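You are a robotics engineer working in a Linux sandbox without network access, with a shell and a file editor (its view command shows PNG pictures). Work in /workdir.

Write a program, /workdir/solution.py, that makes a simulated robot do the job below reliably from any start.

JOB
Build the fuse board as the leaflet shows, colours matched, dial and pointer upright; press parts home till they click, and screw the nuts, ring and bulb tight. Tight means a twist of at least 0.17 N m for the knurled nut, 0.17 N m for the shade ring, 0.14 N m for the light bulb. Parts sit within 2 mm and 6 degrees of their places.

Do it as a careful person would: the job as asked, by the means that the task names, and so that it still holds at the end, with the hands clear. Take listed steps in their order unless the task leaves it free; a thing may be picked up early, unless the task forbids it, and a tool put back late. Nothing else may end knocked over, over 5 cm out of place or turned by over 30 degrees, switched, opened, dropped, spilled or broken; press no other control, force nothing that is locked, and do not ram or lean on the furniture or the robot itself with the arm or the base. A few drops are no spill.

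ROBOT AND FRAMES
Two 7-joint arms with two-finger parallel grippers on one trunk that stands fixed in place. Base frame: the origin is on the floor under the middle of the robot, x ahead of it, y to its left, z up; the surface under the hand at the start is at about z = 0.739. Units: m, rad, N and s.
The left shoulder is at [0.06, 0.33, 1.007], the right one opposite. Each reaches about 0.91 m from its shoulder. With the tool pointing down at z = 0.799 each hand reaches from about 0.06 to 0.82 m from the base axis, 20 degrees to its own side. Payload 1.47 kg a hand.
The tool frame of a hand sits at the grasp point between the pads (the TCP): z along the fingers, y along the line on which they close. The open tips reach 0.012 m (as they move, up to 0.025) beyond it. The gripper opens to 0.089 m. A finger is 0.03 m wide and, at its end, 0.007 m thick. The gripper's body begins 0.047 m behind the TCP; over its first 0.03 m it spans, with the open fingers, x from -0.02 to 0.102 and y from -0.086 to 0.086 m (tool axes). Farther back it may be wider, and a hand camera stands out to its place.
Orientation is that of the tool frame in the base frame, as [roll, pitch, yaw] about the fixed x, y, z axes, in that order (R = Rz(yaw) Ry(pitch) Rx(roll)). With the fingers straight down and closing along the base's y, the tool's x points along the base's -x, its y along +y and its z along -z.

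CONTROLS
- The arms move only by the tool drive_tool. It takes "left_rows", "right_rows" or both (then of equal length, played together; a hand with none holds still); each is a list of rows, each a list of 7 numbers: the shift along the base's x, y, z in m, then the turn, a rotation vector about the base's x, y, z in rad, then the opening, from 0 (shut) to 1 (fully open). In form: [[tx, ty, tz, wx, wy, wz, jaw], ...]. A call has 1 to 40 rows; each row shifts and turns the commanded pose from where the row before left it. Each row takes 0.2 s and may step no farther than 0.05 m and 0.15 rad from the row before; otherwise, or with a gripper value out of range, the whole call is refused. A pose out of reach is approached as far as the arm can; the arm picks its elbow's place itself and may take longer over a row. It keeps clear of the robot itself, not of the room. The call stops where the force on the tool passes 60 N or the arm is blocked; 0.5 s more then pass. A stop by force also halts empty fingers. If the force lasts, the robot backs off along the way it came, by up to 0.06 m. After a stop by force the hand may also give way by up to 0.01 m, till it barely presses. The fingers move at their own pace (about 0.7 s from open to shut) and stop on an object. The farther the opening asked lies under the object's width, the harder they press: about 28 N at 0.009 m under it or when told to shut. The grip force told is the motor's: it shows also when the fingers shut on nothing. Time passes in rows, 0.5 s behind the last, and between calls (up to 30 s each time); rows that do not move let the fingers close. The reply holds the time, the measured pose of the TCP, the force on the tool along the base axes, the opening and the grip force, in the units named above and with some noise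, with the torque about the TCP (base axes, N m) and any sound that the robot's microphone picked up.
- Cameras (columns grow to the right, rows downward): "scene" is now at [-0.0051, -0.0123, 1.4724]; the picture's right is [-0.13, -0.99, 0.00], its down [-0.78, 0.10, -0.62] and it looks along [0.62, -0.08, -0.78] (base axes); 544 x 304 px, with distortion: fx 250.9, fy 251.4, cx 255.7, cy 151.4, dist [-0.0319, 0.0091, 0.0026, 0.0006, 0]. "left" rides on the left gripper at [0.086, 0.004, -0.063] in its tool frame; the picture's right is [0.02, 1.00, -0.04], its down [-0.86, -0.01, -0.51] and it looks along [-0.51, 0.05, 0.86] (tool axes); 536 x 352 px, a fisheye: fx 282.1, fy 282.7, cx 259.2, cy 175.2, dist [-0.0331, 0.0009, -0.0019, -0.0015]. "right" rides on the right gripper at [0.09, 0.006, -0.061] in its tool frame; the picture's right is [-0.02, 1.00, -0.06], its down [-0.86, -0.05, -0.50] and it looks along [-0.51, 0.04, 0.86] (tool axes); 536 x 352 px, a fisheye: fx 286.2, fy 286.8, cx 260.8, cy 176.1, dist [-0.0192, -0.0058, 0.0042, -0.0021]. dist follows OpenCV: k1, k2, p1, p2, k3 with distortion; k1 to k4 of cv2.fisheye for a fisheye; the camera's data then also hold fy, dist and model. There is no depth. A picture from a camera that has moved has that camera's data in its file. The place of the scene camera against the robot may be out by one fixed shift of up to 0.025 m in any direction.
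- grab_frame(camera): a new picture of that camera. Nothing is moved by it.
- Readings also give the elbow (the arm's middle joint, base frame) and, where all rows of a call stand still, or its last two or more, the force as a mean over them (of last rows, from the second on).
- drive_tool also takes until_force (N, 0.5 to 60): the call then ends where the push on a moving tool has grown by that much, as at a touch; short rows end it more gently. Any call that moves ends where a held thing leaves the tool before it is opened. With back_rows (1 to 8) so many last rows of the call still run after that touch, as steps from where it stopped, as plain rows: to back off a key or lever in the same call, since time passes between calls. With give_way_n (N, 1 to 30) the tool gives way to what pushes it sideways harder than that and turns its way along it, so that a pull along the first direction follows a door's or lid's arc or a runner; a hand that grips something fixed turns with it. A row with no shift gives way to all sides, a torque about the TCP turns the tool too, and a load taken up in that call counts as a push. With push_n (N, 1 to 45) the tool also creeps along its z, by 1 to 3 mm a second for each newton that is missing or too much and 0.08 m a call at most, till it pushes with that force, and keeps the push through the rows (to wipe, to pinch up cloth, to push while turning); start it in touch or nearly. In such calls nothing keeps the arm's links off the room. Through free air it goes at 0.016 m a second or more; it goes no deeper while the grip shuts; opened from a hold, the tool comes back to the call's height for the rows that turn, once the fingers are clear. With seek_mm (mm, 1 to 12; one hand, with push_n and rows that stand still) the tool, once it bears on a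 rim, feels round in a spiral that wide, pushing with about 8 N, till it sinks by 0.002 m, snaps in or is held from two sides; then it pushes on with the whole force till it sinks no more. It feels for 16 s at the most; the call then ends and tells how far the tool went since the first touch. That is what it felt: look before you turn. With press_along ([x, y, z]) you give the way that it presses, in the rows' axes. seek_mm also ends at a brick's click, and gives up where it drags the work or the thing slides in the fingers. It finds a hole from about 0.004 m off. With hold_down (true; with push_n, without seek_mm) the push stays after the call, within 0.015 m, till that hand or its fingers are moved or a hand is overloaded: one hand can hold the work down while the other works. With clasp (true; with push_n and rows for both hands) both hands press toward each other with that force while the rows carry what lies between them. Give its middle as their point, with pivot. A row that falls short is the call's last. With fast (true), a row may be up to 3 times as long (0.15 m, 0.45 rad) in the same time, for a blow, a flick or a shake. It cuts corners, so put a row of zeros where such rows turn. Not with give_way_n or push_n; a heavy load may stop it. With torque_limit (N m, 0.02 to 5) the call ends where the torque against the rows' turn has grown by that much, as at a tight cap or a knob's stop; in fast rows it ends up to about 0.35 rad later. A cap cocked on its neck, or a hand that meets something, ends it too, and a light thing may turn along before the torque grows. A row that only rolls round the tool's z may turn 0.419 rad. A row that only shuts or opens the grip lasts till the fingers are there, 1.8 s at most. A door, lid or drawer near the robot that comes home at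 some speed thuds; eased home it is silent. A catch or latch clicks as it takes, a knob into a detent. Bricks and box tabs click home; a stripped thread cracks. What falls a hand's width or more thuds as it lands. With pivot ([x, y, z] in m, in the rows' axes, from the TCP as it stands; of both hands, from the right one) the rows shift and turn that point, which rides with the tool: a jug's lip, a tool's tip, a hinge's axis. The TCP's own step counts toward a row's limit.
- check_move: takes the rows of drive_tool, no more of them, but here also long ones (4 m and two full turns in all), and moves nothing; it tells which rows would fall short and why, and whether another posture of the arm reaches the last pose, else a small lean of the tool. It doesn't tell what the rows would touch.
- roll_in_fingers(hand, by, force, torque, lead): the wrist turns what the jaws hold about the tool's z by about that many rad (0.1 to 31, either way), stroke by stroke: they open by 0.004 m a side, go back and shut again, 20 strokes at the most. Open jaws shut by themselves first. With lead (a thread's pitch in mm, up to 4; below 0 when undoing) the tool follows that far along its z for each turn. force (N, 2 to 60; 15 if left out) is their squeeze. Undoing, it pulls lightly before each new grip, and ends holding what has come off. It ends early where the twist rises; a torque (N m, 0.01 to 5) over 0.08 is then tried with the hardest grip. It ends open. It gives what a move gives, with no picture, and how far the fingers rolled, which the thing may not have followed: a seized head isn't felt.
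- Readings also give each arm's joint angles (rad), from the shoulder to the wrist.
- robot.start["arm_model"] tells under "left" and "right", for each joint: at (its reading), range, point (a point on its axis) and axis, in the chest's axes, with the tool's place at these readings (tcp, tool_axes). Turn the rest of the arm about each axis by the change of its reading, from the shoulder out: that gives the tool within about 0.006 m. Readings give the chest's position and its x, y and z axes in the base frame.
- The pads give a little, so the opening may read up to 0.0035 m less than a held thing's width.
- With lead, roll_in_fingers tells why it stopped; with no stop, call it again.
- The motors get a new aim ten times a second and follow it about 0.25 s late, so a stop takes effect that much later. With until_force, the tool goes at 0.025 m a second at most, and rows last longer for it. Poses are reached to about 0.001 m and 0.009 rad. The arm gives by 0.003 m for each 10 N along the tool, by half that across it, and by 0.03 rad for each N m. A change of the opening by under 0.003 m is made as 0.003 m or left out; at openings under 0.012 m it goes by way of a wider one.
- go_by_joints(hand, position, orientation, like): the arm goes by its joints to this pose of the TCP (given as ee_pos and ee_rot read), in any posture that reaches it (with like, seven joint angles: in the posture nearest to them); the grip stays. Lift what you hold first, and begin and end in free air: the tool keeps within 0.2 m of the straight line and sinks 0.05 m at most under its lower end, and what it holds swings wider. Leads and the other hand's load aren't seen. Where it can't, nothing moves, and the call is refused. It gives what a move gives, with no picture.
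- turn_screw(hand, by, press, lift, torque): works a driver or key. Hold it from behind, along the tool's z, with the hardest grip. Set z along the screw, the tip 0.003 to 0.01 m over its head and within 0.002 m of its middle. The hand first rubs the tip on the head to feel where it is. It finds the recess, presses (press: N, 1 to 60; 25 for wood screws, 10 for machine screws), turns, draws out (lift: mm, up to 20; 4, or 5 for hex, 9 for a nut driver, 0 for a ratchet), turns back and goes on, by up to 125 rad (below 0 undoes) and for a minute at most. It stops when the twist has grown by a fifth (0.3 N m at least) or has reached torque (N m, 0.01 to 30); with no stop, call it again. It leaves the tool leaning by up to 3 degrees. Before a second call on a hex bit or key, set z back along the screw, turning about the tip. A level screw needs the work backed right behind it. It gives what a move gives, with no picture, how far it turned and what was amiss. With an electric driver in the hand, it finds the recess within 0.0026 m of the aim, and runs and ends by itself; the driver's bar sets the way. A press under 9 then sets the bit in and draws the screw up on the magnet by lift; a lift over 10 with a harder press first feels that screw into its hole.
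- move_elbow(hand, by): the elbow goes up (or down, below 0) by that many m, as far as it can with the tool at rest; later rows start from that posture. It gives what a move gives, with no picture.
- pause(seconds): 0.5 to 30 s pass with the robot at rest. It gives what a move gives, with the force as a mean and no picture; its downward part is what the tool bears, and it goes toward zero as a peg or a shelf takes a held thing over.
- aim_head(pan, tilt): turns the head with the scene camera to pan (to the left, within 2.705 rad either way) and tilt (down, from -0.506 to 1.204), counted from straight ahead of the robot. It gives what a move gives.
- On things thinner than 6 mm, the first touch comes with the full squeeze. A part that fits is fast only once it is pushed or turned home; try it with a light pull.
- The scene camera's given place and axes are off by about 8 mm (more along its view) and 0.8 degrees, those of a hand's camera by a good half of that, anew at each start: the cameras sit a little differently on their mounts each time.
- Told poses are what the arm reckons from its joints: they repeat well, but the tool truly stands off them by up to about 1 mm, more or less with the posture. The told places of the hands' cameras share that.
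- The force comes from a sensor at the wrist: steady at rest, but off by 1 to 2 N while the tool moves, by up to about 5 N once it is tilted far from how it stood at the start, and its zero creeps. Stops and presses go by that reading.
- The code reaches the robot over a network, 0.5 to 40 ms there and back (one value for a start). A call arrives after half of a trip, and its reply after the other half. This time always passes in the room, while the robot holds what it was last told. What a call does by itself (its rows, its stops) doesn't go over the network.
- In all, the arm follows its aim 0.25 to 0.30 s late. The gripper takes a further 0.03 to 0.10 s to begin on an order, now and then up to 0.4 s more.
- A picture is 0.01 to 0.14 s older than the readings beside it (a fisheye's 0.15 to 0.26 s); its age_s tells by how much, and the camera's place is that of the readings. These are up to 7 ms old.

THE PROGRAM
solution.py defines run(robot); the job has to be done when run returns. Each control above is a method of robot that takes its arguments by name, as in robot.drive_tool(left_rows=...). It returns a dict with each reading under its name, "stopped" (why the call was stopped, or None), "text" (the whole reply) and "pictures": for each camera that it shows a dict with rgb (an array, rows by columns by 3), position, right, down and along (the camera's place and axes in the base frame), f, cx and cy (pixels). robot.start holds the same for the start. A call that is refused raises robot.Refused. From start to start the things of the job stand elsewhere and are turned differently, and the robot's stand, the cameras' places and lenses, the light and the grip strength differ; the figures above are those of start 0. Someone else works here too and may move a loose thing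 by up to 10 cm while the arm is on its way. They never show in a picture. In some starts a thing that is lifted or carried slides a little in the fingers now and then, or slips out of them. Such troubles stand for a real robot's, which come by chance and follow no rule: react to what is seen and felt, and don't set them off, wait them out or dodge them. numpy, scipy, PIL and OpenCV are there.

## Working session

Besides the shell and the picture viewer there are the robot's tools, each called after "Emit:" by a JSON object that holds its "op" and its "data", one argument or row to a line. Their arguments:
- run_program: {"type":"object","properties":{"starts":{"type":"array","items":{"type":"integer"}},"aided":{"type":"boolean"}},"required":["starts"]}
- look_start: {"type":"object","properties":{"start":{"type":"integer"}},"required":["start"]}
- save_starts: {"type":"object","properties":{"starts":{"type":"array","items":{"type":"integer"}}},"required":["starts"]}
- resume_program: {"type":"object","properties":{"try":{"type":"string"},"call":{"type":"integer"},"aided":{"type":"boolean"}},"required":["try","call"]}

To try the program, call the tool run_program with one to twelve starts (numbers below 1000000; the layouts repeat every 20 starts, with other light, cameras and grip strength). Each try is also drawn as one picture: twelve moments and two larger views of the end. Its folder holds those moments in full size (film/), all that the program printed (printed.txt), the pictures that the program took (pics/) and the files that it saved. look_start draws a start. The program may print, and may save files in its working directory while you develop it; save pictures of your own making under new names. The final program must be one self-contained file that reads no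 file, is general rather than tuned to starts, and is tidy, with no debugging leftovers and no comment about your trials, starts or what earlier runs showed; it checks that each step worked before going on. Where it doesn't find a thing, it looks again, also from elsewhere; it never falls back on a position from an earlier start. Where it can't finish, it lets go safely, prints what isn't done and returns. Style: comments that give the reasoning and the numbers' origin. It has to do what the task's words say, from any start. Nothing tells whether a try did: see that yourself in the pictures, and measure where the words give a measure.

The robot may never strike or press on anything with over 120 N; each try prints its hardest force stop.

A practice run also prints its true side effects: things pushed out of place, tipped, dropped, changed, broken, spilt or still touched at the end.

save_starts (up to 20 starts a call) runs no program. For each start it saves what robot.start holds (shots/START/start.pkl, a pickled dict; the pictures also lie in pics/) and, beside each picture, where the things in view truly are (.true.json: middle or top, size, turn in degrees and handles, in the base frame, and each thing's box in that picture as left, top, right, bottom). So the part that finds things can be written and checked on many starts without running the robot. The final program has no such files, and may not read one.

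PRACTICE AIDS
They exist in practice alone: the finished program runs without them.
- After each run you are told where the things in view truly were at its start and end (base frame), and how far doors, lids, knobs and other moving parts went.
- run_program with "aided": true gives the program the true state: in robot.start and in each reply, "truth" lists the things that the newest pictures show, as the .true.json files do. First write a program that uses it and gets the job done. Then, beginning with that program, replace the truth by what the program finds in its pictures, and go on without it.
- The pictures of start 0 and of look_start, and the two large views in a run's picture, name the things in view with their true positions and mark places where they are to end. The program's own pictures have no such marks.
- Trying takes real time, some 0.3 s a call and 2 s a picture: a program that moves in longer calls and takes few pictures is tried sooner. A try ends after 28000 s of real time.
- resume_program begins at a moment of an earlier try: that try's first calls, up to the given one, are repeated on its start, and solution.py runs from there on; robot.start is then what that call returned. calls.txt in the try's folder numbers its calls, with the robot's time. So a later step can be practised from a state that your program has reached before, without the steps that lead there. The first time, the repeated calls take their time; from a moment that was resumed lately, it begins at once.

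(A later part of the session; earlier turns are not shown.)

```bash
cd /workdir && cat src/j_scene.py src/k_job.py
```

```text
# ---------------------------------------------------------------------------------------------
# What lies where.

def footprint(shape, T):
    return cv2.convexHull((apply(T, shape.outer)[:, :2] / MM).astype('f4'))


def overlap(a, b):
    return cv2.intersectConvexConvex(a, b)[0] / min(cv2.contourArea(a), cv2.contourArea(b))


class Seat:
    def __init__(self, step, place, scale):
        self.step, self.colour = step, None
        self.pose = pose(np.array([*place, PANEL_TOP + step.home]) * scale * MM)


class Scene:
    """The board with what is built on it, its open seats, and the loose parts."""

    def __init__(self, robot):
        self.bench = Bench()
        self.finder = Finder(self.bench)
        self.arms = left, right = [Arm(robot, side, self.bench) for side in SHOULDER]
        left.other, right.other = right, left
        self.parts, self.doubts, self.built = [], [], None

    def things(self, but=None):
        board = [(self.built, self.board)] if self.built else []
        return board + [(part.kind.shape, part.pose) for part in self.parts if part is not but]

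    def furnish(self, taken=None):
        self.bench.furnish(self.things(taken), [(taken.kind.shape, taken.pose)] if taken else [])

    def survey(self, jitter=0.0):
        """Pictures of the whole bench, each arm taking its own half."""
        views = []
        for arm, ys in zip(self.arms, ((0.5, 0.29, 0.08), (-0.47, -0.27, -0.07))):
            arm.other.park()
            for x, y in [(0.4, y) for y in ys] + [(0.72, y) for y in ys[::-1]]:
                point = np.r_[(x, y) + jitter * CHANCE.uniform(-0.2, 0.2, 2), self.bench.top]
                if point @ self.bench.wall[0] < self.bench.wall[1] - 0.03:
                    with contextlib.suppress(Trouble):
                        views.append(arm.look_at(point, 0.32, jitter))
                        self.bench.carve(views[-1])
                        self.bench.find_wall()
                        self.furnish()
        arm.park()
        return views

    def explore(self, start):
        bench, views = self.bench, [arm.view(start) for arm in self.arms]

        def chart():
            bench.clear[:] = TALLEST
            bench.learn_wood(views)
            for view in views:
                bench.carve(view)
            bench.find_wall()
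            self.furnish()

        chart()
        for jitter in (0, 0.3, 0.5):
            views += self.survey(jitter)
            errors = {side: rough_camera_error([v for v in views if v.side == side]) for side in SHOULDER}
            for view in views:
                view.correct(errors[view.side])
            with contextlib.suppress(Trouble):
                self.board, self.scale = calibrate(*self.finder.find_board(views), views, errors)
                shape = draw_board().scaled(self.scale)
                say('board', self.board[:3, 3], self.scale, [round(v.agreement(shape, self.board), 2) for v in views])  # DEV
                if max(view.agreement(shape, self.board) for view in views) > 0.5:
                    break
        else:
            raise Trouble('the board was not found')
        self.built, self.home, bench.top = shape, self.board, self.board[2, 3]
        for arm in self.arms:
            arm.camera_error = errors[arm.side]
        chart()
        self.finder.learn_panel(self.built, self.board, views)
        self.kinds = make_kinds(self.scale)
        self.seats = [Seat(step, place, self.scale) for step in STEPS for place in step.places]
        colours = self.finder.patch_colours(self.board, self.scale, views)
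        for name in (LAMP, BASE, CARRIER):
            for seat, colour in zip(self.open_seats(name), colours):
                seat.colour = colour
        say('colours', colours)  # DEV
        self.take_stock(views)

    def open_seats(self, name):
        return [seat for seat in self.seats if seat.step.name == name]

    def loose(self, name):
        return [part for part in self.parts if part.kind.name == name]

    def beyond_board(self, points):
        """How far outside the board's outline the points lie."""
        local = np.abs(apply(inverse(self.board), points)[..., :2])
        return (local - np.multiply(BOARD_SIZE, self.scale * MM / 2)).max(-1)

    def take_stock(self, views, name=None, near=None):
        """Searches the pictures for the parts that are missing.

        With a name, only for that kind: it may have fallen, so also tipped over and on the board.
        """
        bench = self.bench
        missing = {kind: len(self.open_seats(kind.name)) + (kind.name == STAND) - len(self.loose(kind.name))
                   for kind in self.kinds.values()}
        wanted = [(kind, rest) for kind in missing if missing[kind] > 0
                  for rest in (range(len(kind.rests)) if kind.name == name else [kind.lies])]
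        spots = bench.grid(16)[cv2.blur((bench.maps[0] == 0).astype('f4'), (41, 41))[::16, ::16] > 0.05]
        spots = spots[self.beyond_board(spots) > -0.02]
        if name:
            panel = bench.grid(16, PANEL_TOP * self.scale * MM)
            spots = np.vstack([spots, panel[self.beyond_board(panel) < 0.02]])
        spots = spots[np.min([np.linalg.norm((spots - at)[:, :2], axis=1) for at in SHOULDER.values()], 0) < 0.93]
        if near is not None:
            spots = spots[np.linalg.norm((spots - near)[:, :2], axis=1) < 0.25]
        found = []
        for merit, kind, colour, T in self.finder.search(wanted, spots, views, self.things()):
            part = Part(kind, colour, T, apply(T, kind.shape.outer)[:, 2].min())
            doubts = sum(k is kind and np.linalg.norm(spot - part.spot) < 0.02 for k, spot in self.doubts)
            found.append((merit * 0.8 ** doubts, part))
        for merit, part in sorted(found, key=lambda f: -f[0]):
            on_panel = part.ground > bench.top + 0.01
            if on_panel == (self.beyond_board(part.spot) < 0) and missing[part.kind] > 0 and merit > 0.3:
                outline = footprint(part.kind.shape, part.pose)
                if all(overlap(outline, footprint(*thing)) < 0.15 for thing in self.things()[int(on_panel):]):
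                    missing[part.kind] -= 1
                    self.parts.append(part)
                    say('found', part.kind.name, part.colour, part.spot, '%.2f tilt %.0f' % (merit, angle_between(part.pose[:3, 2], Z) / DEG))  # DEV
        self.furnish()

    def overlook(self, point, span, jitter=0.0):
        """A picture of a point by the nearer arm, or else by the other."""
        for arm in sorted(self.arms, key=lambda arm: np.linalg.norm(SHOULDER[arm.side] - point)):
            with contextlib.suppress(Trouble):
                arm.other.park()
                view = arm.look_at(point, span, jitter)
                self.bench.carve(view)
                return view
        raise Trouble('no view of that place')

    def look_for(self, name, near=None):
        """Looks for a missing part: from two sides where it was last, then over the whole bench."""
        known, views = len(self.loose(name)), []
        if near is not None:
            with contextlib.suppress(Trouble):
                views += [self.overlook(near, 0.26, 0.05)]
                views += [self.overlook(near, 0.26, 1.0)]
            self.take_stock(views, name, near)
        if len(self.loose(name)) == known:
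            self.take_stock(self.survey(0.3), name)

    def confirm(self, part, view):
        """Takes a part's pose from a close look; tells whether it is there at all."""
        kind, others = part.kind, self.things(part)
        expected = self.finder.examine(kind, part.pose, [view], others)
        terms = self.finder.terms  # DEV
        rivals = self.finder.search([(kind, rest) for rest in range(len(kind.rests))], [part.spot], [view], others)
        merit, _, colour, T = rivals[0] if rivals and rivals[0][0] > expected[0] + 0.05 else expected
        say('confirm', kind.name, colour, '%.2f' % expected[0], terms.round(2), 'rivals', [('%.2f' % r[0], int(angle_between(r[3][:3, 2], Z) / DEG)) for r in rivals[:3]], 'moved', ((T - part.pose)[:2, 3] / MM).round(1), check(view, kind, T))  # DEV
        if merit < 0.4:
            return False
        part.colour, part.pose = colour, T
        return True

    def forget(self, part):
        if part in self.parts:
            self.parts.remove(part)
        self.furnish()

    def follow_board(self, view, in_hand=()):
        """Takes the board's pose from a close look; tells whether it is about where it was."""
        others = [*in_hand, *self.things()[1:]]
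        T = fit(self.built, self.board, [view], FLAT, (9, 6, 4, 3, 2, 2), others)
        say('board moved', ((T - self.board)[:2, 3] / MM).round(1), (turn_of(T @ inverse(self.board))[2] / DEG).round(2), 'agree %.2f' % view.agreement(self.built, T, others))  # DEV
        if view.agreement(self.built, T, others) < 0.35:
            return False
        self.board = T
        return True

    def find_board_again(self):
        views = [self.overlook(self.board[:3, 3], 0.38, jitter) for jitter in (0.0, 0.5)]
        rough = self.finder.find_board(views)[0]
        rough = max((rough, rough @ turn(np.pi * Z)), key=lambda T: T[:3, 0] @ self.board[:3, 0])
        self.bench.vacate(self.things()[:1])
        fits = [fit(self.built, T, views, FLAT, (12, 12, 9, 9, 6, 6, 4, 3, 2)) for T in (self.board, rough)]
        self.board = max(fits, key=lambda T: views[0].agreement(self.built, T))
        self.furnish()


# ---------------------------------------------------------------------------------------------
# The job.

FIRM = 46       # N; push fits take up to 42
TIGHT = {NUT: 0.22, RING: 0.22, BULB: 0.18}     # N m; a quarter over what the job asks


class Job:
    def __init__(self, scene):
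        self.scene, self.bench, self.mm = scene, scene.bench, scene.scale * MM
        self.setbacks = 0

    def build(self):
        for step in STEPS:
            self.setbacks = 0
            for _ in range(20 * len(step.places)):
                if self.scene.open_seats(step.name) and self.setbacks < 12:
                    try:
                        self.advance(step)
                    except Trouble as trouble:
                        print(f'{step.name}: {trouble}; trying again')
                        self.setbacks += 1
                        self.free_hands()
            if self.scene.open_seats(step.name):
                raise Trouble(f'the {step.name} could not be fitted')

    def advance(self, step):
        """Moves one part of this step: to its seat, or to where it is better placed for that."""
        scene = self.scene
        if not scene.loose(step.name):
            scene.look_for(step.name)
        if not scene.loose(step.name):
            raise Trouble('it is nowhere to be seen')
        part = scene.loose(step.name)[0]
        say('=====', step.name, part.colour)  # DEV
        move, seat = self.approach(part, step)
        held, seen = self.take(part, move)
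        try:
            move.arm.rise_to(move.pick[2, 3] + RISE)
            if seat:
                self.insert(part, move, held, seen, seat)
            else:
                self.set_down(part, move, held, seen, move.drop)
        except Trouble:
            if self.holds(move):
                self.set_down(part, move, held, seen, move.pick)
            else:
                self.recover(part, move.arm.tool[:3, 3])
            raise
        if seat:
            self.fasten(part, move.arm, seat)
            self.setbacks = 0

    def plan(self, part, step):
        scene = self.scene
        scene.furnish(part)
        seats = [seat for seat in scene.open_seats(step.name) if seat.colour == part.colour]
        poses = [scene.board @ seat.pose for seat in seats or scene.open_seats(step.name)]
        planner = Planner(scene.arms, self.bench, part.kind, step, poses, step.floor * self.mm, scene.board[:3, 3])
        move = planner.next_move(part, bool(seats), 0.2 * self.setbacks)
        return move, None if move.seat is None else seats[move.seat]

    def approach(self, part, step):
        """Brings a hand over the part, and plans the move by what its camera sees from there."""
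        looked = None
        for _ in range(5):
            move, seat = self.plan(part, step)
            arm, hover = move.arm, raised(move.pick, RISE)
            say('plan %.2f' % move.cost, arm.side, 'lean %.0f>%.0f' % tuple(angle_between(T[:3, 2], -Z) / DEG * np.sign(T[2, 0] + 1e-6) for T in (move.pick, move.drop)), 'w%.1f o%.1f' % (move.width / MM, move.opening / MM), move.seat, move.drop[:3, 3])  # DEV
            joints = arm.postures(move.pick[None], RISE)[0]
            if arm is looked and distance(arm.tool, hover) < 0.03 and np.abs(joints - arm.joints).max() < 0.6:
                arm.move(hover, gap=move.opening)
                return move, seat
            arm.other.park()
            arm.drive(gap=FULL_GAP) if arm.jaw < 1 else None
            arm.travel(joints)
            if not self.scene.confirm(part, arm.look()):
                self.scene.doubts.append((part.kind, part.spot))
                self.recover(part, part.spot)
                raise Trouble('it was not where it had been')
            looked = arm
        raise Trouble('no grip suits it')

    def recover(self, part, near):
        self.scene.forget(part)
        self.free_hands()
        self.scene.look_for(part.kind.name, np.r_[near[:2], self.bench.top])

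    def free_hands(self):
        """Lifts and opens the hands; what one still holds is first lowered till it rests."""
        for arm in self.scene.arms:
            if arm.jaw == 0 and arm.gap > 5 * MM:
                arm.feel_to(raised(arm.tool, max(self.bench.top - arm.tool[2, 3], -0.19)))
                arm.drive(gap=arm.gap + SLACK / 2)
            if arm.tool[2, 3] < self.bench.top + 0.15:
                arm.rise_to(min(arm.tool[2, 3] + RISE, self.bench.top + 0.17))
            if arm.jaw < 1:
                arm.drive(gap=FULL_GAP)

    @staticmethod
    def holds(move):
        return move.arm.jaw == 0 and move.arm.gap > 5 * MM

    def in_hand(self, part, view, held):
        """The held part's pose in the tool's frame as it looks; it can slide and turn between the pads."""
        x, y, z = view.tool[:3, :3].T
        freedom = np.array([np.r_[x, 0, 0, 0], np.r_[y, 0, 0, 0], np.r_[z, 0, 0, 0], np.r_[0, 0, 0, y]])
        fits = [fit(part.kind.shape, view.tool @ held, [view], freedom, reaches)
                for reaches in ((3, 3, 2, 2), (16, 12, 9, 6, 4, 3, 2))]
        agreements = [view.agreement(part.kind.shape, T) for T in fits]
        say('in hand', np.round(agreements, 2), *[((inverse(view.tool) @ T - held) @ np.r_[part.kind.shape.middle, 1] / MM)[:3].round(1) for T in fits], [(turn_of(inverse(view.tool) @ T @ inverse(held))[1] / DEG).round(1).item() for T in fits], check(view, part.kind, view.tool @ held))  # DEV
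        return inverse(view.tool) @ fits[int(agreements[1] > agreements[0] + 0.05)]

    def take(self, part, move):
        """Grips the part. Tells its pose in the hand, and the pose that it seems to have there."""
        arm = move.arm
        if arm.feel_to(move.pick, 0.02) > 3 * MM:
            raise Trouble('the fingers met something')
        if arm.stopped:
            arm.drive(1.5 * MM * Z)
        off = apply(inverse(arm.tool), move.pick[:3, 3]) * (1, 0, 1)
        arm.drive(gap=0)
        if not -3.5 * MM < arm.gap - move.width < 3.5 * MM:
            arm.drive(gap=move.opening)
            raise Trouble('the grip missed')
        self.bench.vacate([(part.kind.shape, part.pose)])
        held = pose(off) @ move.held
        return held, self.in_hand(part, arm.look(), held)

    def carry(self, part, move, held, seen, drop):
        """Carries the part over its goal. Gives the picture there and its pose in the hand by then."""
        arm, shape = move.arm, part.kind.shape
        joints = arm.postures(drop[None], RISE)[0]
        if self.holds(move) and np.isfinite(joints[0]):
            arm.travel(joints, apply(held, shape.outer[::3]))
        if not self.holds(move):
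            raise Trouble('it slipped out of the fingers')
        view = arm.look()
        now = self.in_hand(part, view, seen)
        drift = np.linalg.norm(view.project(apply(arm.tool @ now, shape.outer))
                               - view.project(apply(arm.tool @ seen, shape.outer)), axis=1).mean()
        say('drift px %.1f' % drift)  # DEV
        return view, now @ inverse(seen) @ held if drift > 2.5 else held

    def set_down(self, part, move, held, seen, drop):
        arm, goal = move.arm, drop @ move.held
        held = self.carry(part, move, held, seen, drop)[1]
        drop = raised(drop, (apply(goal, part.kind.shape.outer)[:, 2].min()
                             - apply(drop @ held, part.kind.shape.outer)[:, 2].min()))
        left = arm.feel_to(raised(drop, -4 * MM), 0.01)
        say('set down at %.1f' % (left / MM - 4))  # DEV
        arm.drive(gap=move.width + SLACK)
        arm.rise_to(drop[2, 3] + RISE)
        part.pose, part.ground = goal, apply(goal, part.kind.shape.outer)[:, 2].min()

    def insert(self, part, move, held, seen, seat):
        arm, scene, entry = move.arm, self.scene, seat.step.entry * self.mm
        view, held = self.carry(part, move, held, seen, move.drop)
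        place = inverse(scene.board) @ move.drop @ move.held
        if not scene.follow_board(view, [(part.kind.shape, arm.tool @ held)]):
            raise Trouble('the board has been moved')
        drop = scene.board @ place @ inverse(held)
        arm.reach(raised(drop, max(entry + 0.006, 0.03)))
        left = arm.feel_to(drop, entry + 0.004)
        say('insert left %.1f of %.1f' % (left / MM, entry / MM))  # DEV
        if left > entry - 2 * MM:
            self.seek(arm)
            left = arm.feel_to(drop, entry)
            say('after seek left %.1f of %.1f' % (left / MM, entry / MM))  # DEV
        if left > entry - 2 * MM:
            arm.rise_to(drop[2, 3] + RISE)
            raise Trouble('it did not go in')
        part.pose, part.ground = raised(scene.board @ place, left), (scene.board @ place)[2, 3] + seat.step.floor * self.mm
        if seat.step.finish == PRESS or part.kind.name == BULB:
            arm.drive(gap=move.width + SLACK / 2)
            arm.rise_to(drop[2, 3] + RISE)

    def seek(self, arm):
        arm.drive(push_n=8, seek_mm=3, press_along=[0, 0, -1])

    def fasten(self, part, arm, seat):
        scene, step = self.scene, seat.step
        if step.finish == PRESS:
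            self.press_home(part, arm, seat)
        else:
            self.screw_home(part, arm, seat)
        scene.built.join(part.kind.shape, seat.pose)
        scene.seats.remove(seat)
        scene.forget(part)
        arm.drive(gap=FULL_GAP)
        view = arm.look()
        scene.follow_board(view)
        say('fastened', step.name, '%.2f' % view.agreement(part.kind.shape, scene.board @ seat.pose, scene.things()), check(view, part.kind, scene.board @ seat.pose))  # DEV

    def press_home(self, part, arm, seat):
        gap, above = seat.step.measure * self.mm, arm.tool[2, 3]
        top = apply(self.scene.board @ seat.pose, part.kind.height * Z)
        # A leaning finger touches with the lower corner of its end.
        corner = -0.014 * np.sign(arm.tool[2, 0]) if abs(arm.tool[2, 0]) > 0.05 else 0
        home = pose(top, arm.tool[:3, :3]) @ pose((-corner, 0, -fingertip(gap)))
        arm.move(raised(home, above - home[2, 3]), gap=gap)
        left = arm.feel_to(raised(home, -3 * MM), part.pose[2, 3] + part.kind.height - top[2] + 0.007) - 3 * MM
        way, clicked = arm.press(FIRM, home[2, 3] - 6 * MM)
        say('PRESS', part.kind.name, 'touch %.1f' % (left / MM), 'end %.1f' % ((arm.tool - home)[2, 3] / MM), clicked, arm.force)  # DEV
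        arm.drive(-way)
        arm.rise_to(above)

    def screw_home(self, part, arm, seat):
        name = part.kind.name
        if name == BULB:
            pinch = part.kind.pinches[0]
            tools = part.pose @ pose((51 - 9) * self.mm * Z + fingertip(pinch.width) * Z) @ SPINS @ turn(np.pi * X)
            joints = arm.postures(tools, 0.05)
            best = np.nanargmin(np.abs(joints[:, 6]))
            arm.drive(gap=FULL_GAP)
            self.scene.furnish()
            arm.travel(joints[best])
            view = arm.look()
            say('bulb', check(view, part.kind, part.pose))  # DEV
            arm.drive(gap=pinch.width + 2 * SLACK)
            arm.feel_to(tools[best])
        start = arm.tool[2, 3]
        for _ in range(3):
            arm.call('roll_in_fingers', hand=arm.side, by=31, force=15, torque=TIGHT[name], lead=seat.step.measure)
            if arm.reply['fingers rolled'] < 30:
                break
        say('SCREW', name, 'from %.1f went %.1f' % ((part.pose - self.scene.board @ seat.pose)[2, 3] / MM, (start - arm.tool[2, 3]) / MM))  # DEV
        arm.jaw = arm.gap / FULL_GAP
        arm.rise_to(start + 0.06)


def run(robot):
    scene, job = Scene(robot), None
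    try:
        scene.explore(robot.start)
        job = Job(scene)
        job.build()
    except Trouble as trouble:
        print(f'Stopped: {trouble}.')
    for arm in scene.arms:
        with contextlib.suppress(Trouble):
            arm.park()
    undone = [seat.step.name for seat in scene.seats] if job else [step.name for step in STEPS]
    print('Not done: ' + ', '.join(undone) if undone else 'The fuse board is built.')
```

```bash
cd /workdir && cat dev/dev_log.py dev/build.py dev/load.py dev/prep.py dev/plan_test.py dev/lg.sh dev/cx.sh dev/pics.py dev/ed.py dev/fake.py; ls dev runs
```

```text
import pickle, time, os
np.set_printoptions(precision=4, suppress=True, linewidth=200)
PLAIN = ('clock', 'left_', 'right_', 'chest', 'head pan', 'left joints', 'right joints', 'stops so far', 'stopped in row', 'hardest press')
T0 = time.time()
NPIC = [0]
def say(*a):
    print('   ', *a, flush=True)
def log_call(arm, control, k):
    rep = arm.reply
    extra = [l for l in rep['text'].split('\n') if not l.startswith(PLAIN)]
    opts = {a: b for a, b in k.items() if a not in ('left_rows', 'right_rows', 'hand', 'position', 'orientation', 'like')}
    rows = k.get(arm.side + '_rows')
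    if rows: opts['d'] = (np.array(rows)[:, :3].sum(0) / MM).round(1).tolist()
    if 'like' in k and np.abs(arm.joints - k['like']).max() > 0.1: opts['DQ'] = (arm.joints - k['like']).round(2).tolist()
    stop = (rep['stopped'] or '').split(';')[0].replace('the force on the tool changed by as much as was asked', 'FORCE')
    print('%6.1f' % rep['clock'], arm.side[0], control[:5], *['%s=%s' % o for o in opts.items()], (arm.tool[:3, 3] / MM).round(1).tolist(), 'F', rep[arm.side + '_ft_force'],
          'g%.1f' % (arm.gap / MM), stop, *extra, flush=True)
def log_picture(arm, reply):
    with open('log.pkl', 'ab') as f:
        pickle.dump((arm.side, reply, arm.reply, arm.camera_error), f)
    say('picture', NPIC[0], 'real %.0f cpu %.0f' % (time.time() - T0, time.process_time())); NPIC[0] += 1
    arm.truth = reply.get('truth', [])
    TRUTH[:] = arm.truth
TRUTH = []
def check(view, kind, T):
    p = apply(T, kind.shape.middle)
    c = [t for t in TRUTH if kind.name in t['name']]
    if not c: return ''
    t = min(c, key=lambda t: np.linalg.norm(p - t['centre']))
    d = (t['centre'] - p)
    return 'TRUE-est(tool) %s tilt %s yaw %s/%.0f' % ((d @ view.tool[:3, :3] / MM).round(1), t['tilt'], t['yaw'], np.arctan2(T[1, 0], T[0, 0]) / DEG)
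_run = run
def run(robot):
    import traceback
    try: _run(robot)
    except Exception: print(traceback.format_exc())
    print('\n' * 2500)
import sys,glob
# build.py final | build.py dev [extra files] | build.py only letters extra
mode=sys.argv[1]
files=sorted(glob.glob('/workdir/src/[a-z]_*.py')); extra=sys.argv[2:]
if mode=='only': files=[f for f in files if f.split('/')[-1][0] in extra[0]]; extra=extra[1:]
s=''.join(open(f).read() for f in files+extra)
if mode=='final': s=''.join(l for l in s.splitlines(True) if not l.rstrip().endswith('# DEV'))
compile(s,'solution.py','exec')
open('/workdir/solution.py','w').write(s); print(len(s.splitlines()),'lines')
import os
os.environ['OPENBLAS_NUM_THREADS']='1'
import glob,pickle,sys,time,json
for _f in sorted(glob.glob('/workdir/src/[a-y]_*.py')): exec(compile(open(_f).read(),_f,'exec'))
np.set_printoptions(precision=4,suppress=True,linewidth=160)
def overlay(view,items,k=3,crop=None,size=None,mask=False):
    im=view.rgb[...,::-1].copy(); im=(255*(im/255)**.75).astype('u1')
    if mask: im[view.valid==0,2]=120
    x0=y0=0
    if crop is not None:
        c=view.project(crop[0]); h=int(crop[1]*view.focal[0]/np.linalg.norm(crop[0]-view.eye))+2
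        x0,y0=int(c[0])-h,int(c[1])-h; k=size/(2*h)
        im=cv2.warpAffine(im,np.array([[1,0,-x0],[0,1,-y0]],float),(2*h,2*h)); im=cv2.resize(im,(size,size),interpolation=cv2.INTER_CUBIC)
    else: im=cv2.resize(im,None,fx=k,fy=k,interpolation=cv2.INTER_CUBIC)
    for sh,T in items:
        for p in view.project(view.outline(sh,T)[0]):
            x,y=((p-(x0,y0)+.5)*k-.5).round().astype(int); cv2.circle(im,(int(x),int(y)),1 if k>2.5 else 0,(0,255,0),-1)
    return im[::-1,::-1].copy()
def sheet(ims,cols,out='/workdir/v/a.png'):
    h=max(i.shape[0] for i in ims); w=max(i.shape[1] for i in ims)
    M=np.zeros((-(-len(ims)//cols)*h,cols*w,3),np.uint8)
    for k,i in enumerate(ims): M[k//cols*h:k//cols*h+i.shape[0],k%cols*w:k%cols*w+i.shape[1]]=i if i.ndim==3 else i[...,None]
    cv2.imwrite(out,M)
def toolpose(rep,n): return pose(rep[n+'_ee_pos'],Rotation.from_euler('xyz',rep[n+'_ee_rot']).as_matrix())
def readlog(path):
    out=[]
    with open(path,'rb') as f:
        while True:
            try: out.append(pickle.load(f))
            except EOFError: return out
def mkview(item):
    side,g,r,err=item; v=View(g['pictures'][side],side,toolpose(r,side),r[side+'_finger_gap'],err); v.truth=g.get('truth',[]); return v
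def survey(s):
    L=readlog(glob.glob(f'/workdir/runs/00[89]_start{s}/log.pkl')[0]); vs=[mkview(i) for i in L]; tr={}
    for v in vs:
        for t in v.truth: tr[t['name'],tuple(np.round(t['centre'],2))]=t
    b=[t for t in tr.values() if t['name']=='fuse board'][0]
    return vs,list(tr.values()),pose((*b['centre'][:2],b['foot_top_z'][0]))@turn(b['yaw']*DEG*Z),(b['size'][0]+b['size'][1])/.55
def prep(s):
    vs,tr,B,k=survey(s)
    L=[v for v in vs if v.side=='left'][:-2]; R=[v for v in vs if v.side=='right']; R=R[:7]; vs=L+R
    bench=Bench(); bench.learn_wood(vs)
    for v in vs: bench.carve(v)
    bench.find_wall()
    E={'left':rough_camera_error(L),'right':rough_camera_error(R)}; E0=dict(E)
    for v in vs: v.correct(E[v.side])
    F=Finder(bench); B1,k1=F.find_board(vs); B2,k2=calibrate(B1,k1,vs,E)
    info=(((B1-B)[:2,3]/MM).round(),(turn_of(B1@inverse(B))[2]/DEG).round(1),round(k1/k,3),((B2-B)[:3,3]/MM).round(1),round(k2/k,4),*[((E[n]-E0[n])[:3,3]/MM).round() for n in E])
    bench.top=B2[2,3]; bench.clear[:]=TALLEST
    for v in vs: bench.carve(v)
    bench.find_wall(); board=draw_board().scaled(k2); F.learn_panel(board,B2,vs)
    return vs,tr,bench,F,board,B2,k2,info
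def quick(s):
    vs,tr,B,k=survey(s); c=pickle.load(open(f'/workdir/cache/{s}.pkl','rb'))
    vs=[v for v in vs if v.side=='left'][:-2]+[v for v in vs if v.side=='right'][:7]
    for v in vs: v.correct(c['E'][v.side])
    bench=Bench(); bench.wood,bench.clear,bench.wall,bench.top=c['wood'],c['clear'],c['wall'],c['B'][2,3]
    F=Finder(bench); F.panel=c['panel']
    return vs,tr,bench,F,draw_board().scaled(c['k']),c['B'],c['k']
exec(open('/workdir/dev/load.py').read()); exec(open('/workdir/dev/prep.py').read())
class FR:
    def __init__(s,n): s.start=pickle.load(open(f'/workdir/shots/{n}/start.pkl','rb'))
for s in map(int,sys.argv[1:]):
    vs,tr,bench,F,board,B,k=quick(s); t0=time.time(); kinds=make_kinds(k); t1=time.time()
    parts=[Part(kinds[n],c,T,bench.top) for m,n,c,T in pickle.load(open(f'/workdir/cache/inv{s}.pkl','rb'))[1]]
    L,R=arms=[Arm(FR(s),sd,bench) for sd in ('left','right')]; L.other,R.other=R,L
    bench.furnish([(board,B)])
    for a in (R,L):
        q=a.postures(np.array([pose((.3,np.sign(SHOULDER[a.side][1])*y,1.08))@tool_down(0) for y in (.48,.42,.36,.3,.24)])); a.joints=a.parked=q[~np.isnan(q[:,0])][0]
    out=[]
    for st in STEPS:
        for at,p in zip(st.places,[p for p in parts if p.kind.name==st.name]):
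            loc=pose(np.array([*at,PANEL_TOP+st.home])*k*MM); parts.remove(p); txt=st.name.split()[-1]+':'
            for i in range(6):
                bench.furnish([(board,B)]+[(q.kind.shape,q.pose) for q in parts],[(p.kind.shape,p.pose)])
                try: m=Planner(arms,bench,p.kind,st,[B@loc],st.floor*k*MM,B[:3,3]).next_move(p)
                except Trouble: txt+=' FAIL%s seat %.3f'%(np.r_[p.spot[:2],min(np.linalg.norm((p.spot-sh)[:2]) for sh in SHOULDER.values())].round(2),min(np.linalg.norm(((B@loc)[:3,3]-sh)[:2]) for sh in SHOULDER.values())); break
                lean=lambda T:np.arccos(min(1,-T[2,2]))/DEG*np.sign(T[2,0]+1e-6)
                txt+=' %s%.0f>%.0f'%(m.arm.side[0],lean(m.pick),lean(m.drop))+('*' if m.opening>m.width+.02 else '*t' if m.opening<m.width+.007 else '')
                bench.vacate([(p.kind.shape,p.pose)])
                if m.seat is not None: break
                T=m.drop@m.held
                p.pose=T
            board.join(p.kind.shape,loc); out.append(txt)
    print(s,'%.1f %.0fs'%(t1-t0,time.time()-t1),' | '.join(o for o in out if 'FAIL' in o or '*' in o or o.count('>')>3),flush=True)
# lg.sh run_start : the sayings only
grep -v '^$' /workdir/runs/$1/printed.txt | grep -vE '^ *[0-9]+\.[0-9] [lr] |picture [0-9]' | sed 's/^ *//' | cut -c1-210
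# cx.sh run pattern before after [nth]
grep -v '^$' /workdir/runs/$1/printed.txt | sed 's/until_force=4/uf/; s/, / /g; s/ real .*//; s/stopped in row \([0-9]*\) ([a-z]* hand):/row\1/; s/d=\[0.0 0.0 0.0\]//; s/^ *//' > /tmp/cx.txt
n=$(grep -nE "$2" /tmp/cx.txt | sed -n "${5:-1}p" | cut -d: -f1); sed -n "$((n-$3)),$((n+$4))p" /tmp/cx.txt | cut -c1-230; echo ---
exec(open('/workdir/dev/load.py').read())
# pics.py scale cols run:n,n,n ...
ims=[]
for a in sys.argv[3:]:
    run,ns=a.split(':'); L=readlog(f'/workdir/runs/{run}/log.pkl')
    for n in map(int,ns.split(',')):
        im=overlay(mkview(L[n]),[],k=float(sys.argv[1])); cv2.putText(im,str(n),(3,14),0,.5,(0,255,0),1); ims.append(im)
sheet(ims,int(sys.argv[2]))
def sub(f,*pairs):
    f='/workdir/'+f; s=open(f).read()
    for a,b in zip(pairs[::2],pairs[1::2]):
        assert s.count(a)==1,(s.count(a),a)
        s=s.replace(a,b)
    open(f,'w').write(s)
def between(f,a,b,new):
    f='/workdir/'+f; s=open(f).read(); assert s.count(a)==1,(s.count(a),a); i=s.index(a); j=s.index(b,i+1) if b else len(s)
    open(f,'w').write(s[:i]+new+s[j:])
# kinematic stand-in for the robot: checks planning only
exec(open('/workdir/solution.py').read())
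class Fake:
    class Refused(Exception): pass
    def __init__(s,n):
        s.start=pickle.load(open(f'/workdir/shots/{n}/start.pkl','rb')); s.start['truth']=json.load(open(f'/workdir/shots/{n}/pics/000_scene.true.json'))['things']; s.rep=dict(s.start,stopped=None,text=''); s.n=0
    def go_by_joints(s,hand,position,orientation,like):
        s.n+=1; s.rep=dict(s.rep); s.rep.update({hand+'_ee_pos':position,hand+'_ee_rot':orientation,hand+'_joint angles':like}); return s.rep
    def drive_tool(s,**k): return s.rep
    def grab_frame(s,camera): return s.start
dev:
base.py
build.py
cache.py
cx.sh
dev_log.py
ed.py
fake.py
inv.py
invall.sh
lg.sh
load.py
measure.py
pics.py
plan_test.py
prep.py
show.py
x1.py
x2.py
x_lib.py

runs:
002_start0
003_start0
005_start33
005_start5
006_start0
007_start33
007_start5
008_start0
008_start1
008_start2
008_start3
008_start4
008_start5
008_start6
008_start7
008_start8
008_start9
009_start10
009_start11
009_start12
009_start13
009_start14
009_start15
009_start16
009_start17
009_start18
009_start19
010_start13
010_start9
```

```bash
cd /workdir && bash dev/lg.sh 010_start13 | sed -n 22,200p | cut -c1-190
```

```text
found pilot lamp red [0.6456 0.2203 0.7355] 0.61 tilt 79
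found shade ring None [ 0.6242 -0.2563  0.7355] 0.55 tilt 0
===== cable bush None
plan 0.45 right lean 0>0 w25.4 o37.4 1 [0.4682 0.0645 0.8008]
confirm cable bush None 0.85 [0.85 0.85 0.99] rivals [('0.85', 0), ('0.67', 179), ('0.65', 70)] moved [0.2 0. ] TRUE-est(tool) [ 0.1 -0.3  0.7] tilt 0 yaw 29.0/143
plan 0.40 right lean 0>0 w25.4 o37.4 1 [0.4682 0.0645 0.8008]
cable bush: the grip missed; trying again
===== cable bush None
plan 0.43 right lean 0>0 w25.4 o37.4 1 [0.4682 0.0645 0.8008]
confirm cable bush None 0.05 [0.   0.09 1.  ] rivals [] moved [-0.5  0.3] TRUE-est(tool) [ 70.8 -30.4   0.5] tilt 0 yaw 22.0/143
found cable bush None [ 0.4706 -0.2215  0.7355] 0.86 tilt 0
cable bush: it was not where it had been; trying again
===== cable bush None
plan 0.48 right lean 0>0 w25.4 o37.4 1 [0.4682 0.0645 0.8008]
confirm cable bush None 0.83 [0.83 0.84 1.  ] rivals [('0.83', 0), ('0.63', 179), ('0.61', 70)] moved [-0.1 -0. ] TRUE-est(tool) [-0.1 -0.1  0.7] tilt 0 yaw -72.0/100
plan 0.48 right lean 0>0 w25.4 o37.4 1 [0.4682 0.0645 0.8008]
in hand [0.67 0.67] [-0.8  0.3  1.5] [-0.8  0.3  1.5] [-1.0, -1.1] TRUE-est(tool) [-0.1 -0.2 -0.3] tilt 0 yaw -72.0/130
in hand [0.73 0.73] [-0.  -0.3  0.5] [ 0.1 -0.3  0.4] [-0.2, -0.6] TRUE-est(tool) [ 0.5  0.1 -1.5] tilt 0 yaw -99.0/104
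drift px 0.9
board moved [-1.3  0.1] -0.06 agree 0.80
insert left 7.9 of 11.0
PRESS cable bush touch 0.6 end -0.6 True [-0.5 -0.2 30.8]
board moved [ 0.2 -0.2] -0.02 agree 0.83
fastened cable bush 0.89 TRUE-est(tool) [-0.6  1.   0.9] tilt 0 yaw -100.0/-2
===== cable bush None
plan 0.43 right lean 0>0 w25.4 o37.4 0 [0.4135 0.0657 0.8008]
confirm cable bush None 0.80 [0.85 0.77 0.99] rivals [('0.80', 0), ('0.62', 179), ('0.60', 90)] moved [ 0.3 -0.1] TRUE-est(tool) [-0.3  0.1  0.7] tilt 0 yaw 22.0/-110
plan 0.41 right lean 0>0 w25.4 o37.4 0 [0.4135 0.0657 0.8008]
in hand [0.53 0.54] [-0.8  0.1  1.8] [-0.8  0.1  1.7] [-1.9, -2.3] TRUE-est(tool) [-0.4 -0.2  1. ] tilt 0 yaw 21.0/-95
in hand [0.78 0.78] [ 0.1  0.  -0.5] [ 0.2 -0.  -0.6] [-0.3, -0.4] TRUE-est(tool) [ 0.9  0.6 -1.8] tilt 0 yaw 10.0/-106
drift px 0.6
board moved [0.2 0.1] -0.02 agree 0.83
insert left 8.8 of 11.0
PRESS cable bush touch 8.1 end -0.6 True [ 2.4  2.4 38.1]
board moved [ 0.3 -0.1] -0.08 agree 0.83
fastened cable bush 0.93 TRUE-est(tool) [-0.6  0.3  0.9] tilt 0 yaw 12.0/-2
===== pilot lamp blue
plan 2.67 left lean 42>-38 w27.7 o39.7 None [ 0.3853 -0.0426  0.7685]
confirm pilot lamp blue 0.73 [0.93 0.57 1.  ] rivals [('0.73', 79), ('0.57', 101), ('0.44', 0)] moved [-0.3 -0.1] TRUE-est(tool) [-0.4  0.1 -0.8] tilt 79 yaw -8.0/172
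plan 2.58 left lean 42>-38 w27.7 o39.7 None [ 0.3799 -0.0628  0.7685]
in hand [0.34 0.41] [-0.8  0.1  0.8] [-3.8  0.5  4.5] [1.9, 1.0] TRUE-est(tool) [-0.3  0.5 -0.7] tilt 79 yaw -6.0/171
in hand [0.56 0.61] [ 0.7 -0.  -0.6] [ 1.1 -0.6 -1.2] [-1.1, -1.3] TRUE-est(tool) [ 3.1 -0.4 -4.7] tilt 0 yaw -59.0/120
drift px 0.4
set down at -0.3
===== pilot lamp blue
plan 0.55 left lean 0>0 w24.7 o36.7 0 [0.3923 0.2132 0.8041]
confirm pilot lamp blue 0.56 [0.68 0.47 1.  ] rivals [('0.70', 0), ('0.42', 79), ('0.34', 179)] moved [ 1.2 -2. ] TRUE-est(tool) [-0.   0.7  0.4] tilt 0 yaw -60.0/-89
plan 0.54 left lean 0>0 w24.7 o36.7 0 [0.3923 0.2132 0.8041]
in hand [0.59 0.59] [-1.2 -0.1  0.9] [-1.2 -0.1  0.9] [0.2, 0.2] TRUE-est(tool) [-1.1  0.7  0.9] tilt 0 yaw -60.0/-89
in hand [0.75 0.75] [-0.   0.1 -0.1] [ 0.   0.1 -0.2] [-0.2, -0.2] TRUE-est(tool) [-0.1  0.4  0.1] tilt 1 yaw -32.0/-62
drift px 0.4
board moved [0.6 0. ] 0.17 agree 0.91
insert left 17.8 of 20.0
PRESS pilot lamp touch 2.6 end 1.3 True [-1.4 -0.2 13.1]
board moved [-0. -0.] 0.03 agree 0.90
fastened pilot lamp 0.81 TRUE-est(tool) [-0.3  0.6 -0.4] tilt 0 yaw -30.0/-1
===== pilot lamp yellow
plan 2.68 left lean -27>53 w27.7 o39.7 None [ 0.3828 -0.039   0.7663]
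confirm pilot lamp yellow 0.62 [0.47 0.74 0.99] rivals [('0.61', 79), ('0.41', 101), ('0.28', 0)] moved [-0.2  0.2] TRUE-est(tool) [ 0.3  0.4 -0.5] tilt 79 yaw 122.0/-59
plan 2.55 left lean -27>53 w27.7 o39.7 None [ 0.3828 -0.039   0.7663]
in hand [0.84 0.84] [ 0.6 -0.2 -0.2] [ 0.8 -0.2  0. ] [1.5, 3.8] TRUE-est(tool) [ 0.3  0.  -0.6] tilt 79 yaw 119.0/-58
in hand [0.88 0.81] [ 1.4 -0.1 -1.3] [ 2.4  0.1 -1.4] [0.3, 7.1] TRUE-est(tool) [0.1 0.5 0. ] tilt 0 yaw 60.0/-120
drift px 0.5
set down at 10.1
===== pilot lamp yellow
plan 0.52 left lean 0>0 w24.7 o36.7 0 [0.4975 0.2104 0.8041]
confirm pilot lamp yellow 0.62 [0.41 0.79 1.  ] rivals [('0.62', 0), ('0.36', 179), ('0.26', 101)] moved [ 1.3 -0.4] TRUE-est(tool) [0.1 0.9 0.4] tilt 0 yaw 55.0/-119
plan 0.47 left lean 0>0 w24.7 o36.7 0 [0.4975 0.2104 0.8041]
in hand [0.6 0.6] [-0.7 -0.  -0.3] [-0.7 -0.  -0.3] [0.3, 0.4] TRUE-est(tool) [0.  0.6 0.4] tilt 0 yaw 55.0/17
in hand [0.71 0.71] [ 0.5 -0.1  0.6] [ 0.5 -0.1  0.6] [0.2, 0.3] TRUE-est(tool) [0.3 0.8 1.5] tilt 1 yaw 79.0/44
drift px 1.6
board moved [0.3 0. ] -0.01 agree 0.88
insert left 3.1 of 20.0
PRESS pilot lamp touch 2.5 end 1.3 True [ 0.3 -0.5 11.5]
board moved [-0.   0.3] 0.0 agree 0.90
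fastened pilot lamp 0.87 TRUE-est(tool) [ 0.4  0.7 -0.4] tilt 0 yaw 79.0/-1
===== pilot lamp red
plan 3.64 left lean -19>60 w27.7 o39.7 None [ 0.3588 -0.0579  0.7637]
confirm pilot lamp red 0.56 [0.52 0.61 0.97] rivals [('0.56', 79), ('0.38', 0), ('0.28', 101)] moved [-0.  -0.8] TRUE-est(tool) [ 0.6 -0.1 -0.5] tilt 79 yaw -11.0/169
plan 3.25 left lean -19>60 w27.7 o39.7 None [ 0.3646 -0.0637  0.7637]
in hand [0.52 0.48] [ 2.6 -0.2 -1.1] [ 9.3 -0.2 -4.6] [7.6, 23.1] TRUE-est(tool) [ 0.6  0.  -0.5] tilt 79 yaw -8.0/170
in hand [0.7  0.65] [-0.4  0.1 -0.3] [-5.   0.5  7.1] [-3.3, -1.4] TRUE-est(tool) [-1.8 -0.   1. ] tilt 1 yaw -120.0/60
drift px 1.4
set down at -0.4
===== pilot lamp red
plan 0.68 right lean 0>0 w24.7 o36.7 0 [0.4454 0.2121 0.8041]
confirm pilot lamp red 0.57 [0.43 0.71 0.97] rivals [('0.58', 0), ('0.34', 79), ('0.29', 101)] moved [0.4 0.7] TRUE-est(tool) [ 0.3 -0.   0.4] tilt 0 yaw -120.0/61
plan 0.62 right lean 0>0 w24.7 o36.7 0 [0.4454 0.2121 0.8041]
in hand [0.61 0.61] [0.3 0.2 0.7] [0.3 0.2 0.7] [-0.1, -0.1] TRUE-est(tool) [-0.   0.9  0.3] tilt 0 yaw -120.0/60
in hand [0.76 0.76] [-0.7 -0.3  0.2] [-0.6 -0.3  0.2] [0.2, 0.2] TRUE-est(tool) [-0.4 -0.3 -0.2] tilt 0 yaw 134.0/-46
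drift px 1.0
board moved [-1.4  0.1] -0.1 agree 0.85
insert left 17.9 of 20.0
PRESS pilot lamp touch 2.1 end 0.8 True [ 0.9  1.2 12.3]
board moved [-0.1 -0.2] 0.04 agree 0.84
fastened pilot lamp 0.88 TRUE-est(tool) [ 0.8 -0.7 -0.4] tilt 0 yaw 128.0/-1
===== selector knob None
plan 0.16 left lean 0>0 w32.4 o44.4 0 [0.3288 0.1139 0.8066]
confirm selector knob None 0.68 [0.8  0.59 1.  ] rivals [('0.68', 0), ('0.58', 120), ('0.54', 120)] moved [-0.4 -0.1] TRUE-est(tool) [-0.6 -1.2  0. ] tilt 0 yaw 5.0/5
plan 0.12 left lean 0>0 w32.4 o44.4 0 [0.3288 0.1139 0.8066]
in hand [0.52 0.5 ] [-0.4 -0.2  1.1] [-1.7 -0.2  3. ] [1.0, 4.5] TRUE-est(tool) [-0.4 -1.7  0.5] tilt 0 yaw 5.0/5
in hand [0.64 0.64] [ 0.4 -0.  -0.6] [ 0.4 -0.  -0.4] [-1.4, -1.1] TRUE-est(tool) [ 0.6 -1.8 -0.7] tilt 0 yaw -1.0/-2
drift px 0.5
board moved [ 1.1 -0.6] 0.06 agree 0.85
insert left 2.2 of 11.0
PRESS selector knob touch 2.0 end 0.2 True [-2.4  1.1 36.5]
board moved [-0.3  0.2] -0.03 agree 0.85
fastened selector knob 0.79 TRUE-est(tool) [-0.6 -1.4  0.2] tilt 0 yaw -1.0/-1
===== voltmeter None
plan 0.24 right lean 0>0 w51.5 o63.5 0 [0.3318 0.2021 0.7988]
confirm voltmeter None 0.81 [0.9  0.75 0.99] rivals [('0.81', 0), ('0.50', 77), ('0.50', 179)] moved [-0.2  0.2] TRUE-est(tool) [-0.2  0.1  0.3] tilt 0 yaw 140.0/140
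plan 0.24 right lean 0>0 w51.5 o63.5 0 [0.3318 0.2021 0.7988]
in hand [0.76 0.76] [-0.9  0.2  1.8] [-1.3  0.2  2.4] [0.1, 0.4] TRUE-est(tool) [-0.2 -0.3  0.5] tilt 0 yaw 140.0/140
in hand [0.74 0.76] [-0.1  0.   1. ] [-0.5  0.1  1.9] [-0.1, 0.3] TRUE-est(tool) [ 0.3 -0.3 -0.8] tilt 1 yaw -2.0/-1
drift px 1.3
board moved [-0.9  0.1] 0.06 agree 0.76
insert left 2.6 of 19.1
PRESS voltmeter touch 1.4 end 0.1 True [-1.   0.   7.6]
board moved [0.1 0.1] -0.09 agree 0.81
fastened voltmeter 0.85 TRUE-est(tool) [ 1.  -0.1  0.4] tilt 0 yaw -2.0/-1
===== fuse base blue
plan 0.27 left lean 0>0 w74.4 o86.4 0 [0.3893 0.1312 0.8002]
confirm fuse base blue 0.77 [0.76 0.78 1.  ] rivals [('0.77', 0), ('0.72', 179), ('0.65', 90)] moved [-0.7 -0. ] TRUE-est(tool) [ 0.1  1.6 -0. ] tilt 0 yaw 103.0/-77
plan 0.43 left lean 0>0 w30.5 o42.5 0 [0.3893 0.1312 0.8124]
confirm fuse base red 0.72 [0.69 0.81 0.92] rivals [('0.78', 179), ('0.73', 0), ('0.51', 90)] moved [-0.1 -0.5] TRUE-est(tool) [-1.4 -0.4 -0. ] tilt 0 yaw 103.0/-77
plan 4.62 left lean -38>53 w74.4 o86.4 None [ 0.39   -0.0539  0.7631]
confirm fuse base blue 0.66 [0.82 0.52 1.  ] rivals [('0.80', 0), ('0.75', 90), ('0.66', 179)] moved [-1.3  0.5] TRUE-est(tool) [ 0.3  0.3 -0.3] tilt 0 yaw 103.0/-77
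plan 0.39 left lean 0>0 w30.5 o42.5 0 [0.3893 0.1312 0.8124]
confirm fuse base blue 0.74 [0.7  0.83 0.92] rivals [('0.78', 179), ('0.74', 0), ('0.52', 90)] moved [ 0.3 -0.4] TRUE-est(tool) [-0.5 -0.1 -0. ] tilt 0 yaw 103.0/-77
plan 0.32 left lean 0>0 w30.5 o42.5 0 [0.3893 0.1312 0.8124]
in hand [0.7  0.68] [ 0.   0.  -0.3] [-0.1  0.   2.3] [-0.0, 1.3] TRUE-est(tool) [-0.7 -0.6 -0. ] tilt 0 yaw 104.0/104
in hand [0.44 0.58] [-1.   0.2  0.9] [-6.4 -0.6  9.2] [0.9, 0.8] TRUE-est(tool) [0.5 0.  4.6] tilt 0 yaw 179.0/179
drift px 6.2
board moved [ 1.4 -0.1] -0.01 agree 0.84
insert left 5.4 of 9.5
PRESS fuse base touch 10.9 end 10.7 False [-1.3  0.2 49.6]
board moved [-0.2 -0.1] -0.01 agree 0.79
fastened fuse base 0.58 TRUE-est(tool) [  6.8  -0.7 -10. ] tilt 0 yaw 179.0/-2
===== fuse base red
plan 0.25 right lean 0>0 w74.4 o86.4 0 [0.4429 0.1297 0.8002]
confirm fuse base red 0.70 [0.7  0.83 0.85] rivals [('0.70', 0), ('0.67', 179), ('0.57', 90)] moved [-0.1  0.6] TRUE-est(tool) [ 0.   0.8 -0. ] tilt 0 yaw 6.0/-174
plan 0.16 right lean 0>0 w74.4 o86.4 0 [0.4429 0.1297 0.8002]
in hand [0.82 0.82] [ 1.3  0.1 -0.5] [ 2.2 -0.2 -1.2] [0.1, 0.5] TRUE-est(tool) [-0.1  0.3 -0. ] tilt 0 yaw 6.0/6
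in hand [0.79 0.78] [ 1.3 -0.1 -1.2] [ 1.5 -0.3 -1.4] [0.3, 0.4] TRUE-est(tool) [-1.6 -0.1  1.2] tilt 0 yaw -1.0/-1
drift px 1.2
board moved [-0.7  0.3] 0.1 agree 0.79
insert left 1.3 of 9.5
PRESS fuse base touch 1.1 end -0.3 True [ 1.4  0.7 21.7]
board moved [-0.3 -0.1] -0.04 agree 0.71
fastened fuse base 0.78 TRUE-est(tool) [ 1.  -0.1  0.1] tilt 0 yaw -1.0/-1
===== fuse base yellow
plan 0.38 left lean 0>0 w74.4 o86.4 0 [0.4945 0.1286 0.8002]
confirm fuse base yellow 0.66 [0.72 0.76 0.83] rivals [('0.66', 0), ('0.62', 179), ('0.54', 90)] moved [-0.3 -0.4] TRUE-est(tool) [-0.3  0.  -0. ] tilt 0 yaw 12.0/12
plan 0.24 left lean 0>0 w74.4 o86.4 0 [0.4945 0.1286 0.8002]
in hand [0.72 0.77] [ 0.3 -0.   0.2] [ 2.7 -0.2 -1.4] [-0.3, 1.0] TRUE-est(tool) [-0.3 -0.2  0.2] tilt 0 yaw 12.0/-168
in hand [0.76 0.76] [-0.5  0.4  0.2] [-0.6  0.2  0.3] [0.6, 0.6] TRUE-est(tool) [-3.2  0.3  2.5] tilt 0 yaw -1.0/179
drift px 1.0
board moved [ 1.1 -0.1] -0.01 agree 0.81
insert left 1.5 of 9.5
PRESS fuse base touch 1.7 end 0.5 True [ 1.8  0.3 20.9]
board moved [-0.   0.1] -0.03 agree 0.74
fastened fuse base 0.73 TRUE-est(tool) [-0.5  0.5  0.1] tilt 0 yaw -2.0/-1
===== fuse carrier red
plan 2.41 right lean -38>53 w60.1 o72.1 None [ 0.385  -0.079   0.7658]
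confirm fuse carrier blue 0.69 [0.83 0.71 0.85] rivals [('0.55', 90), ('0.47', 102), ('0.45', 179)] moved [-0.5 -0.1] TRUE-est(tool) [ 0.4 -0.4 -0.4] tilt 90 yaw -154.0/-155
plan 2.37 right lean -38>53 w60.1 o72.1 None [ 0.385  -0.079   0.7658]
in hand [0.7  0.72] [0.9 0.1 0.3] [0.6 0.  0.9] [2.3, 2.5] TRUE-est(tool) [ 0.9 -0.5 -0.6] tilt 90 yaw 168.0/-115
in hand [0.38 0.52] [-0.6 -0.3  1.5] [-0.1 -0.1  5.5] [3.2, 13.9] TRUE-est(tool) [2.9 0.5 3.1] tilt 0 yaw -90.0/90
drift px 9.0
set down at -5.1
===== fuse carrier blue
plan 0.27 right lean 0>0 w17.5 o29.5 0 [0.3906 0.1313 0.8339]
confirm fuse carrier blue 0.61 [0.82 0.5  0.91] rivals [('0.80', 0), ('0.65', 179), ('0.43', 76)] moved [0.8 1.7] TRUE-est(tool) [-0.2 -0.2  0.1] tilt 0 yaw -91.0/-92
plan 0.22 right lean 0>0 w17.5 o29.5 0 [0.3906 0.1313 0.8339]
in hand [0.6  0.68] [-0.2 -0.2  1.6] [ 1.6 -0.5  0. ] [0.6, 1.6] TRUE-est(tool) [-0.4  0.1  0.2] tilt 0 yaw -91.0/89
in hand [0.66 0.68] [ 0.2  0.4 -0.7] [ 0.2  0.7 -0.7] [-0.1, -0.3] TRUE-est(tool) [-2.   0.6 -0. ] tilt 0 yaw 179.0/-1
drift px 1.0
board moved [-1.  -0.2] -0.05 agree 0.77
insert left 25.3 of 15.3
```

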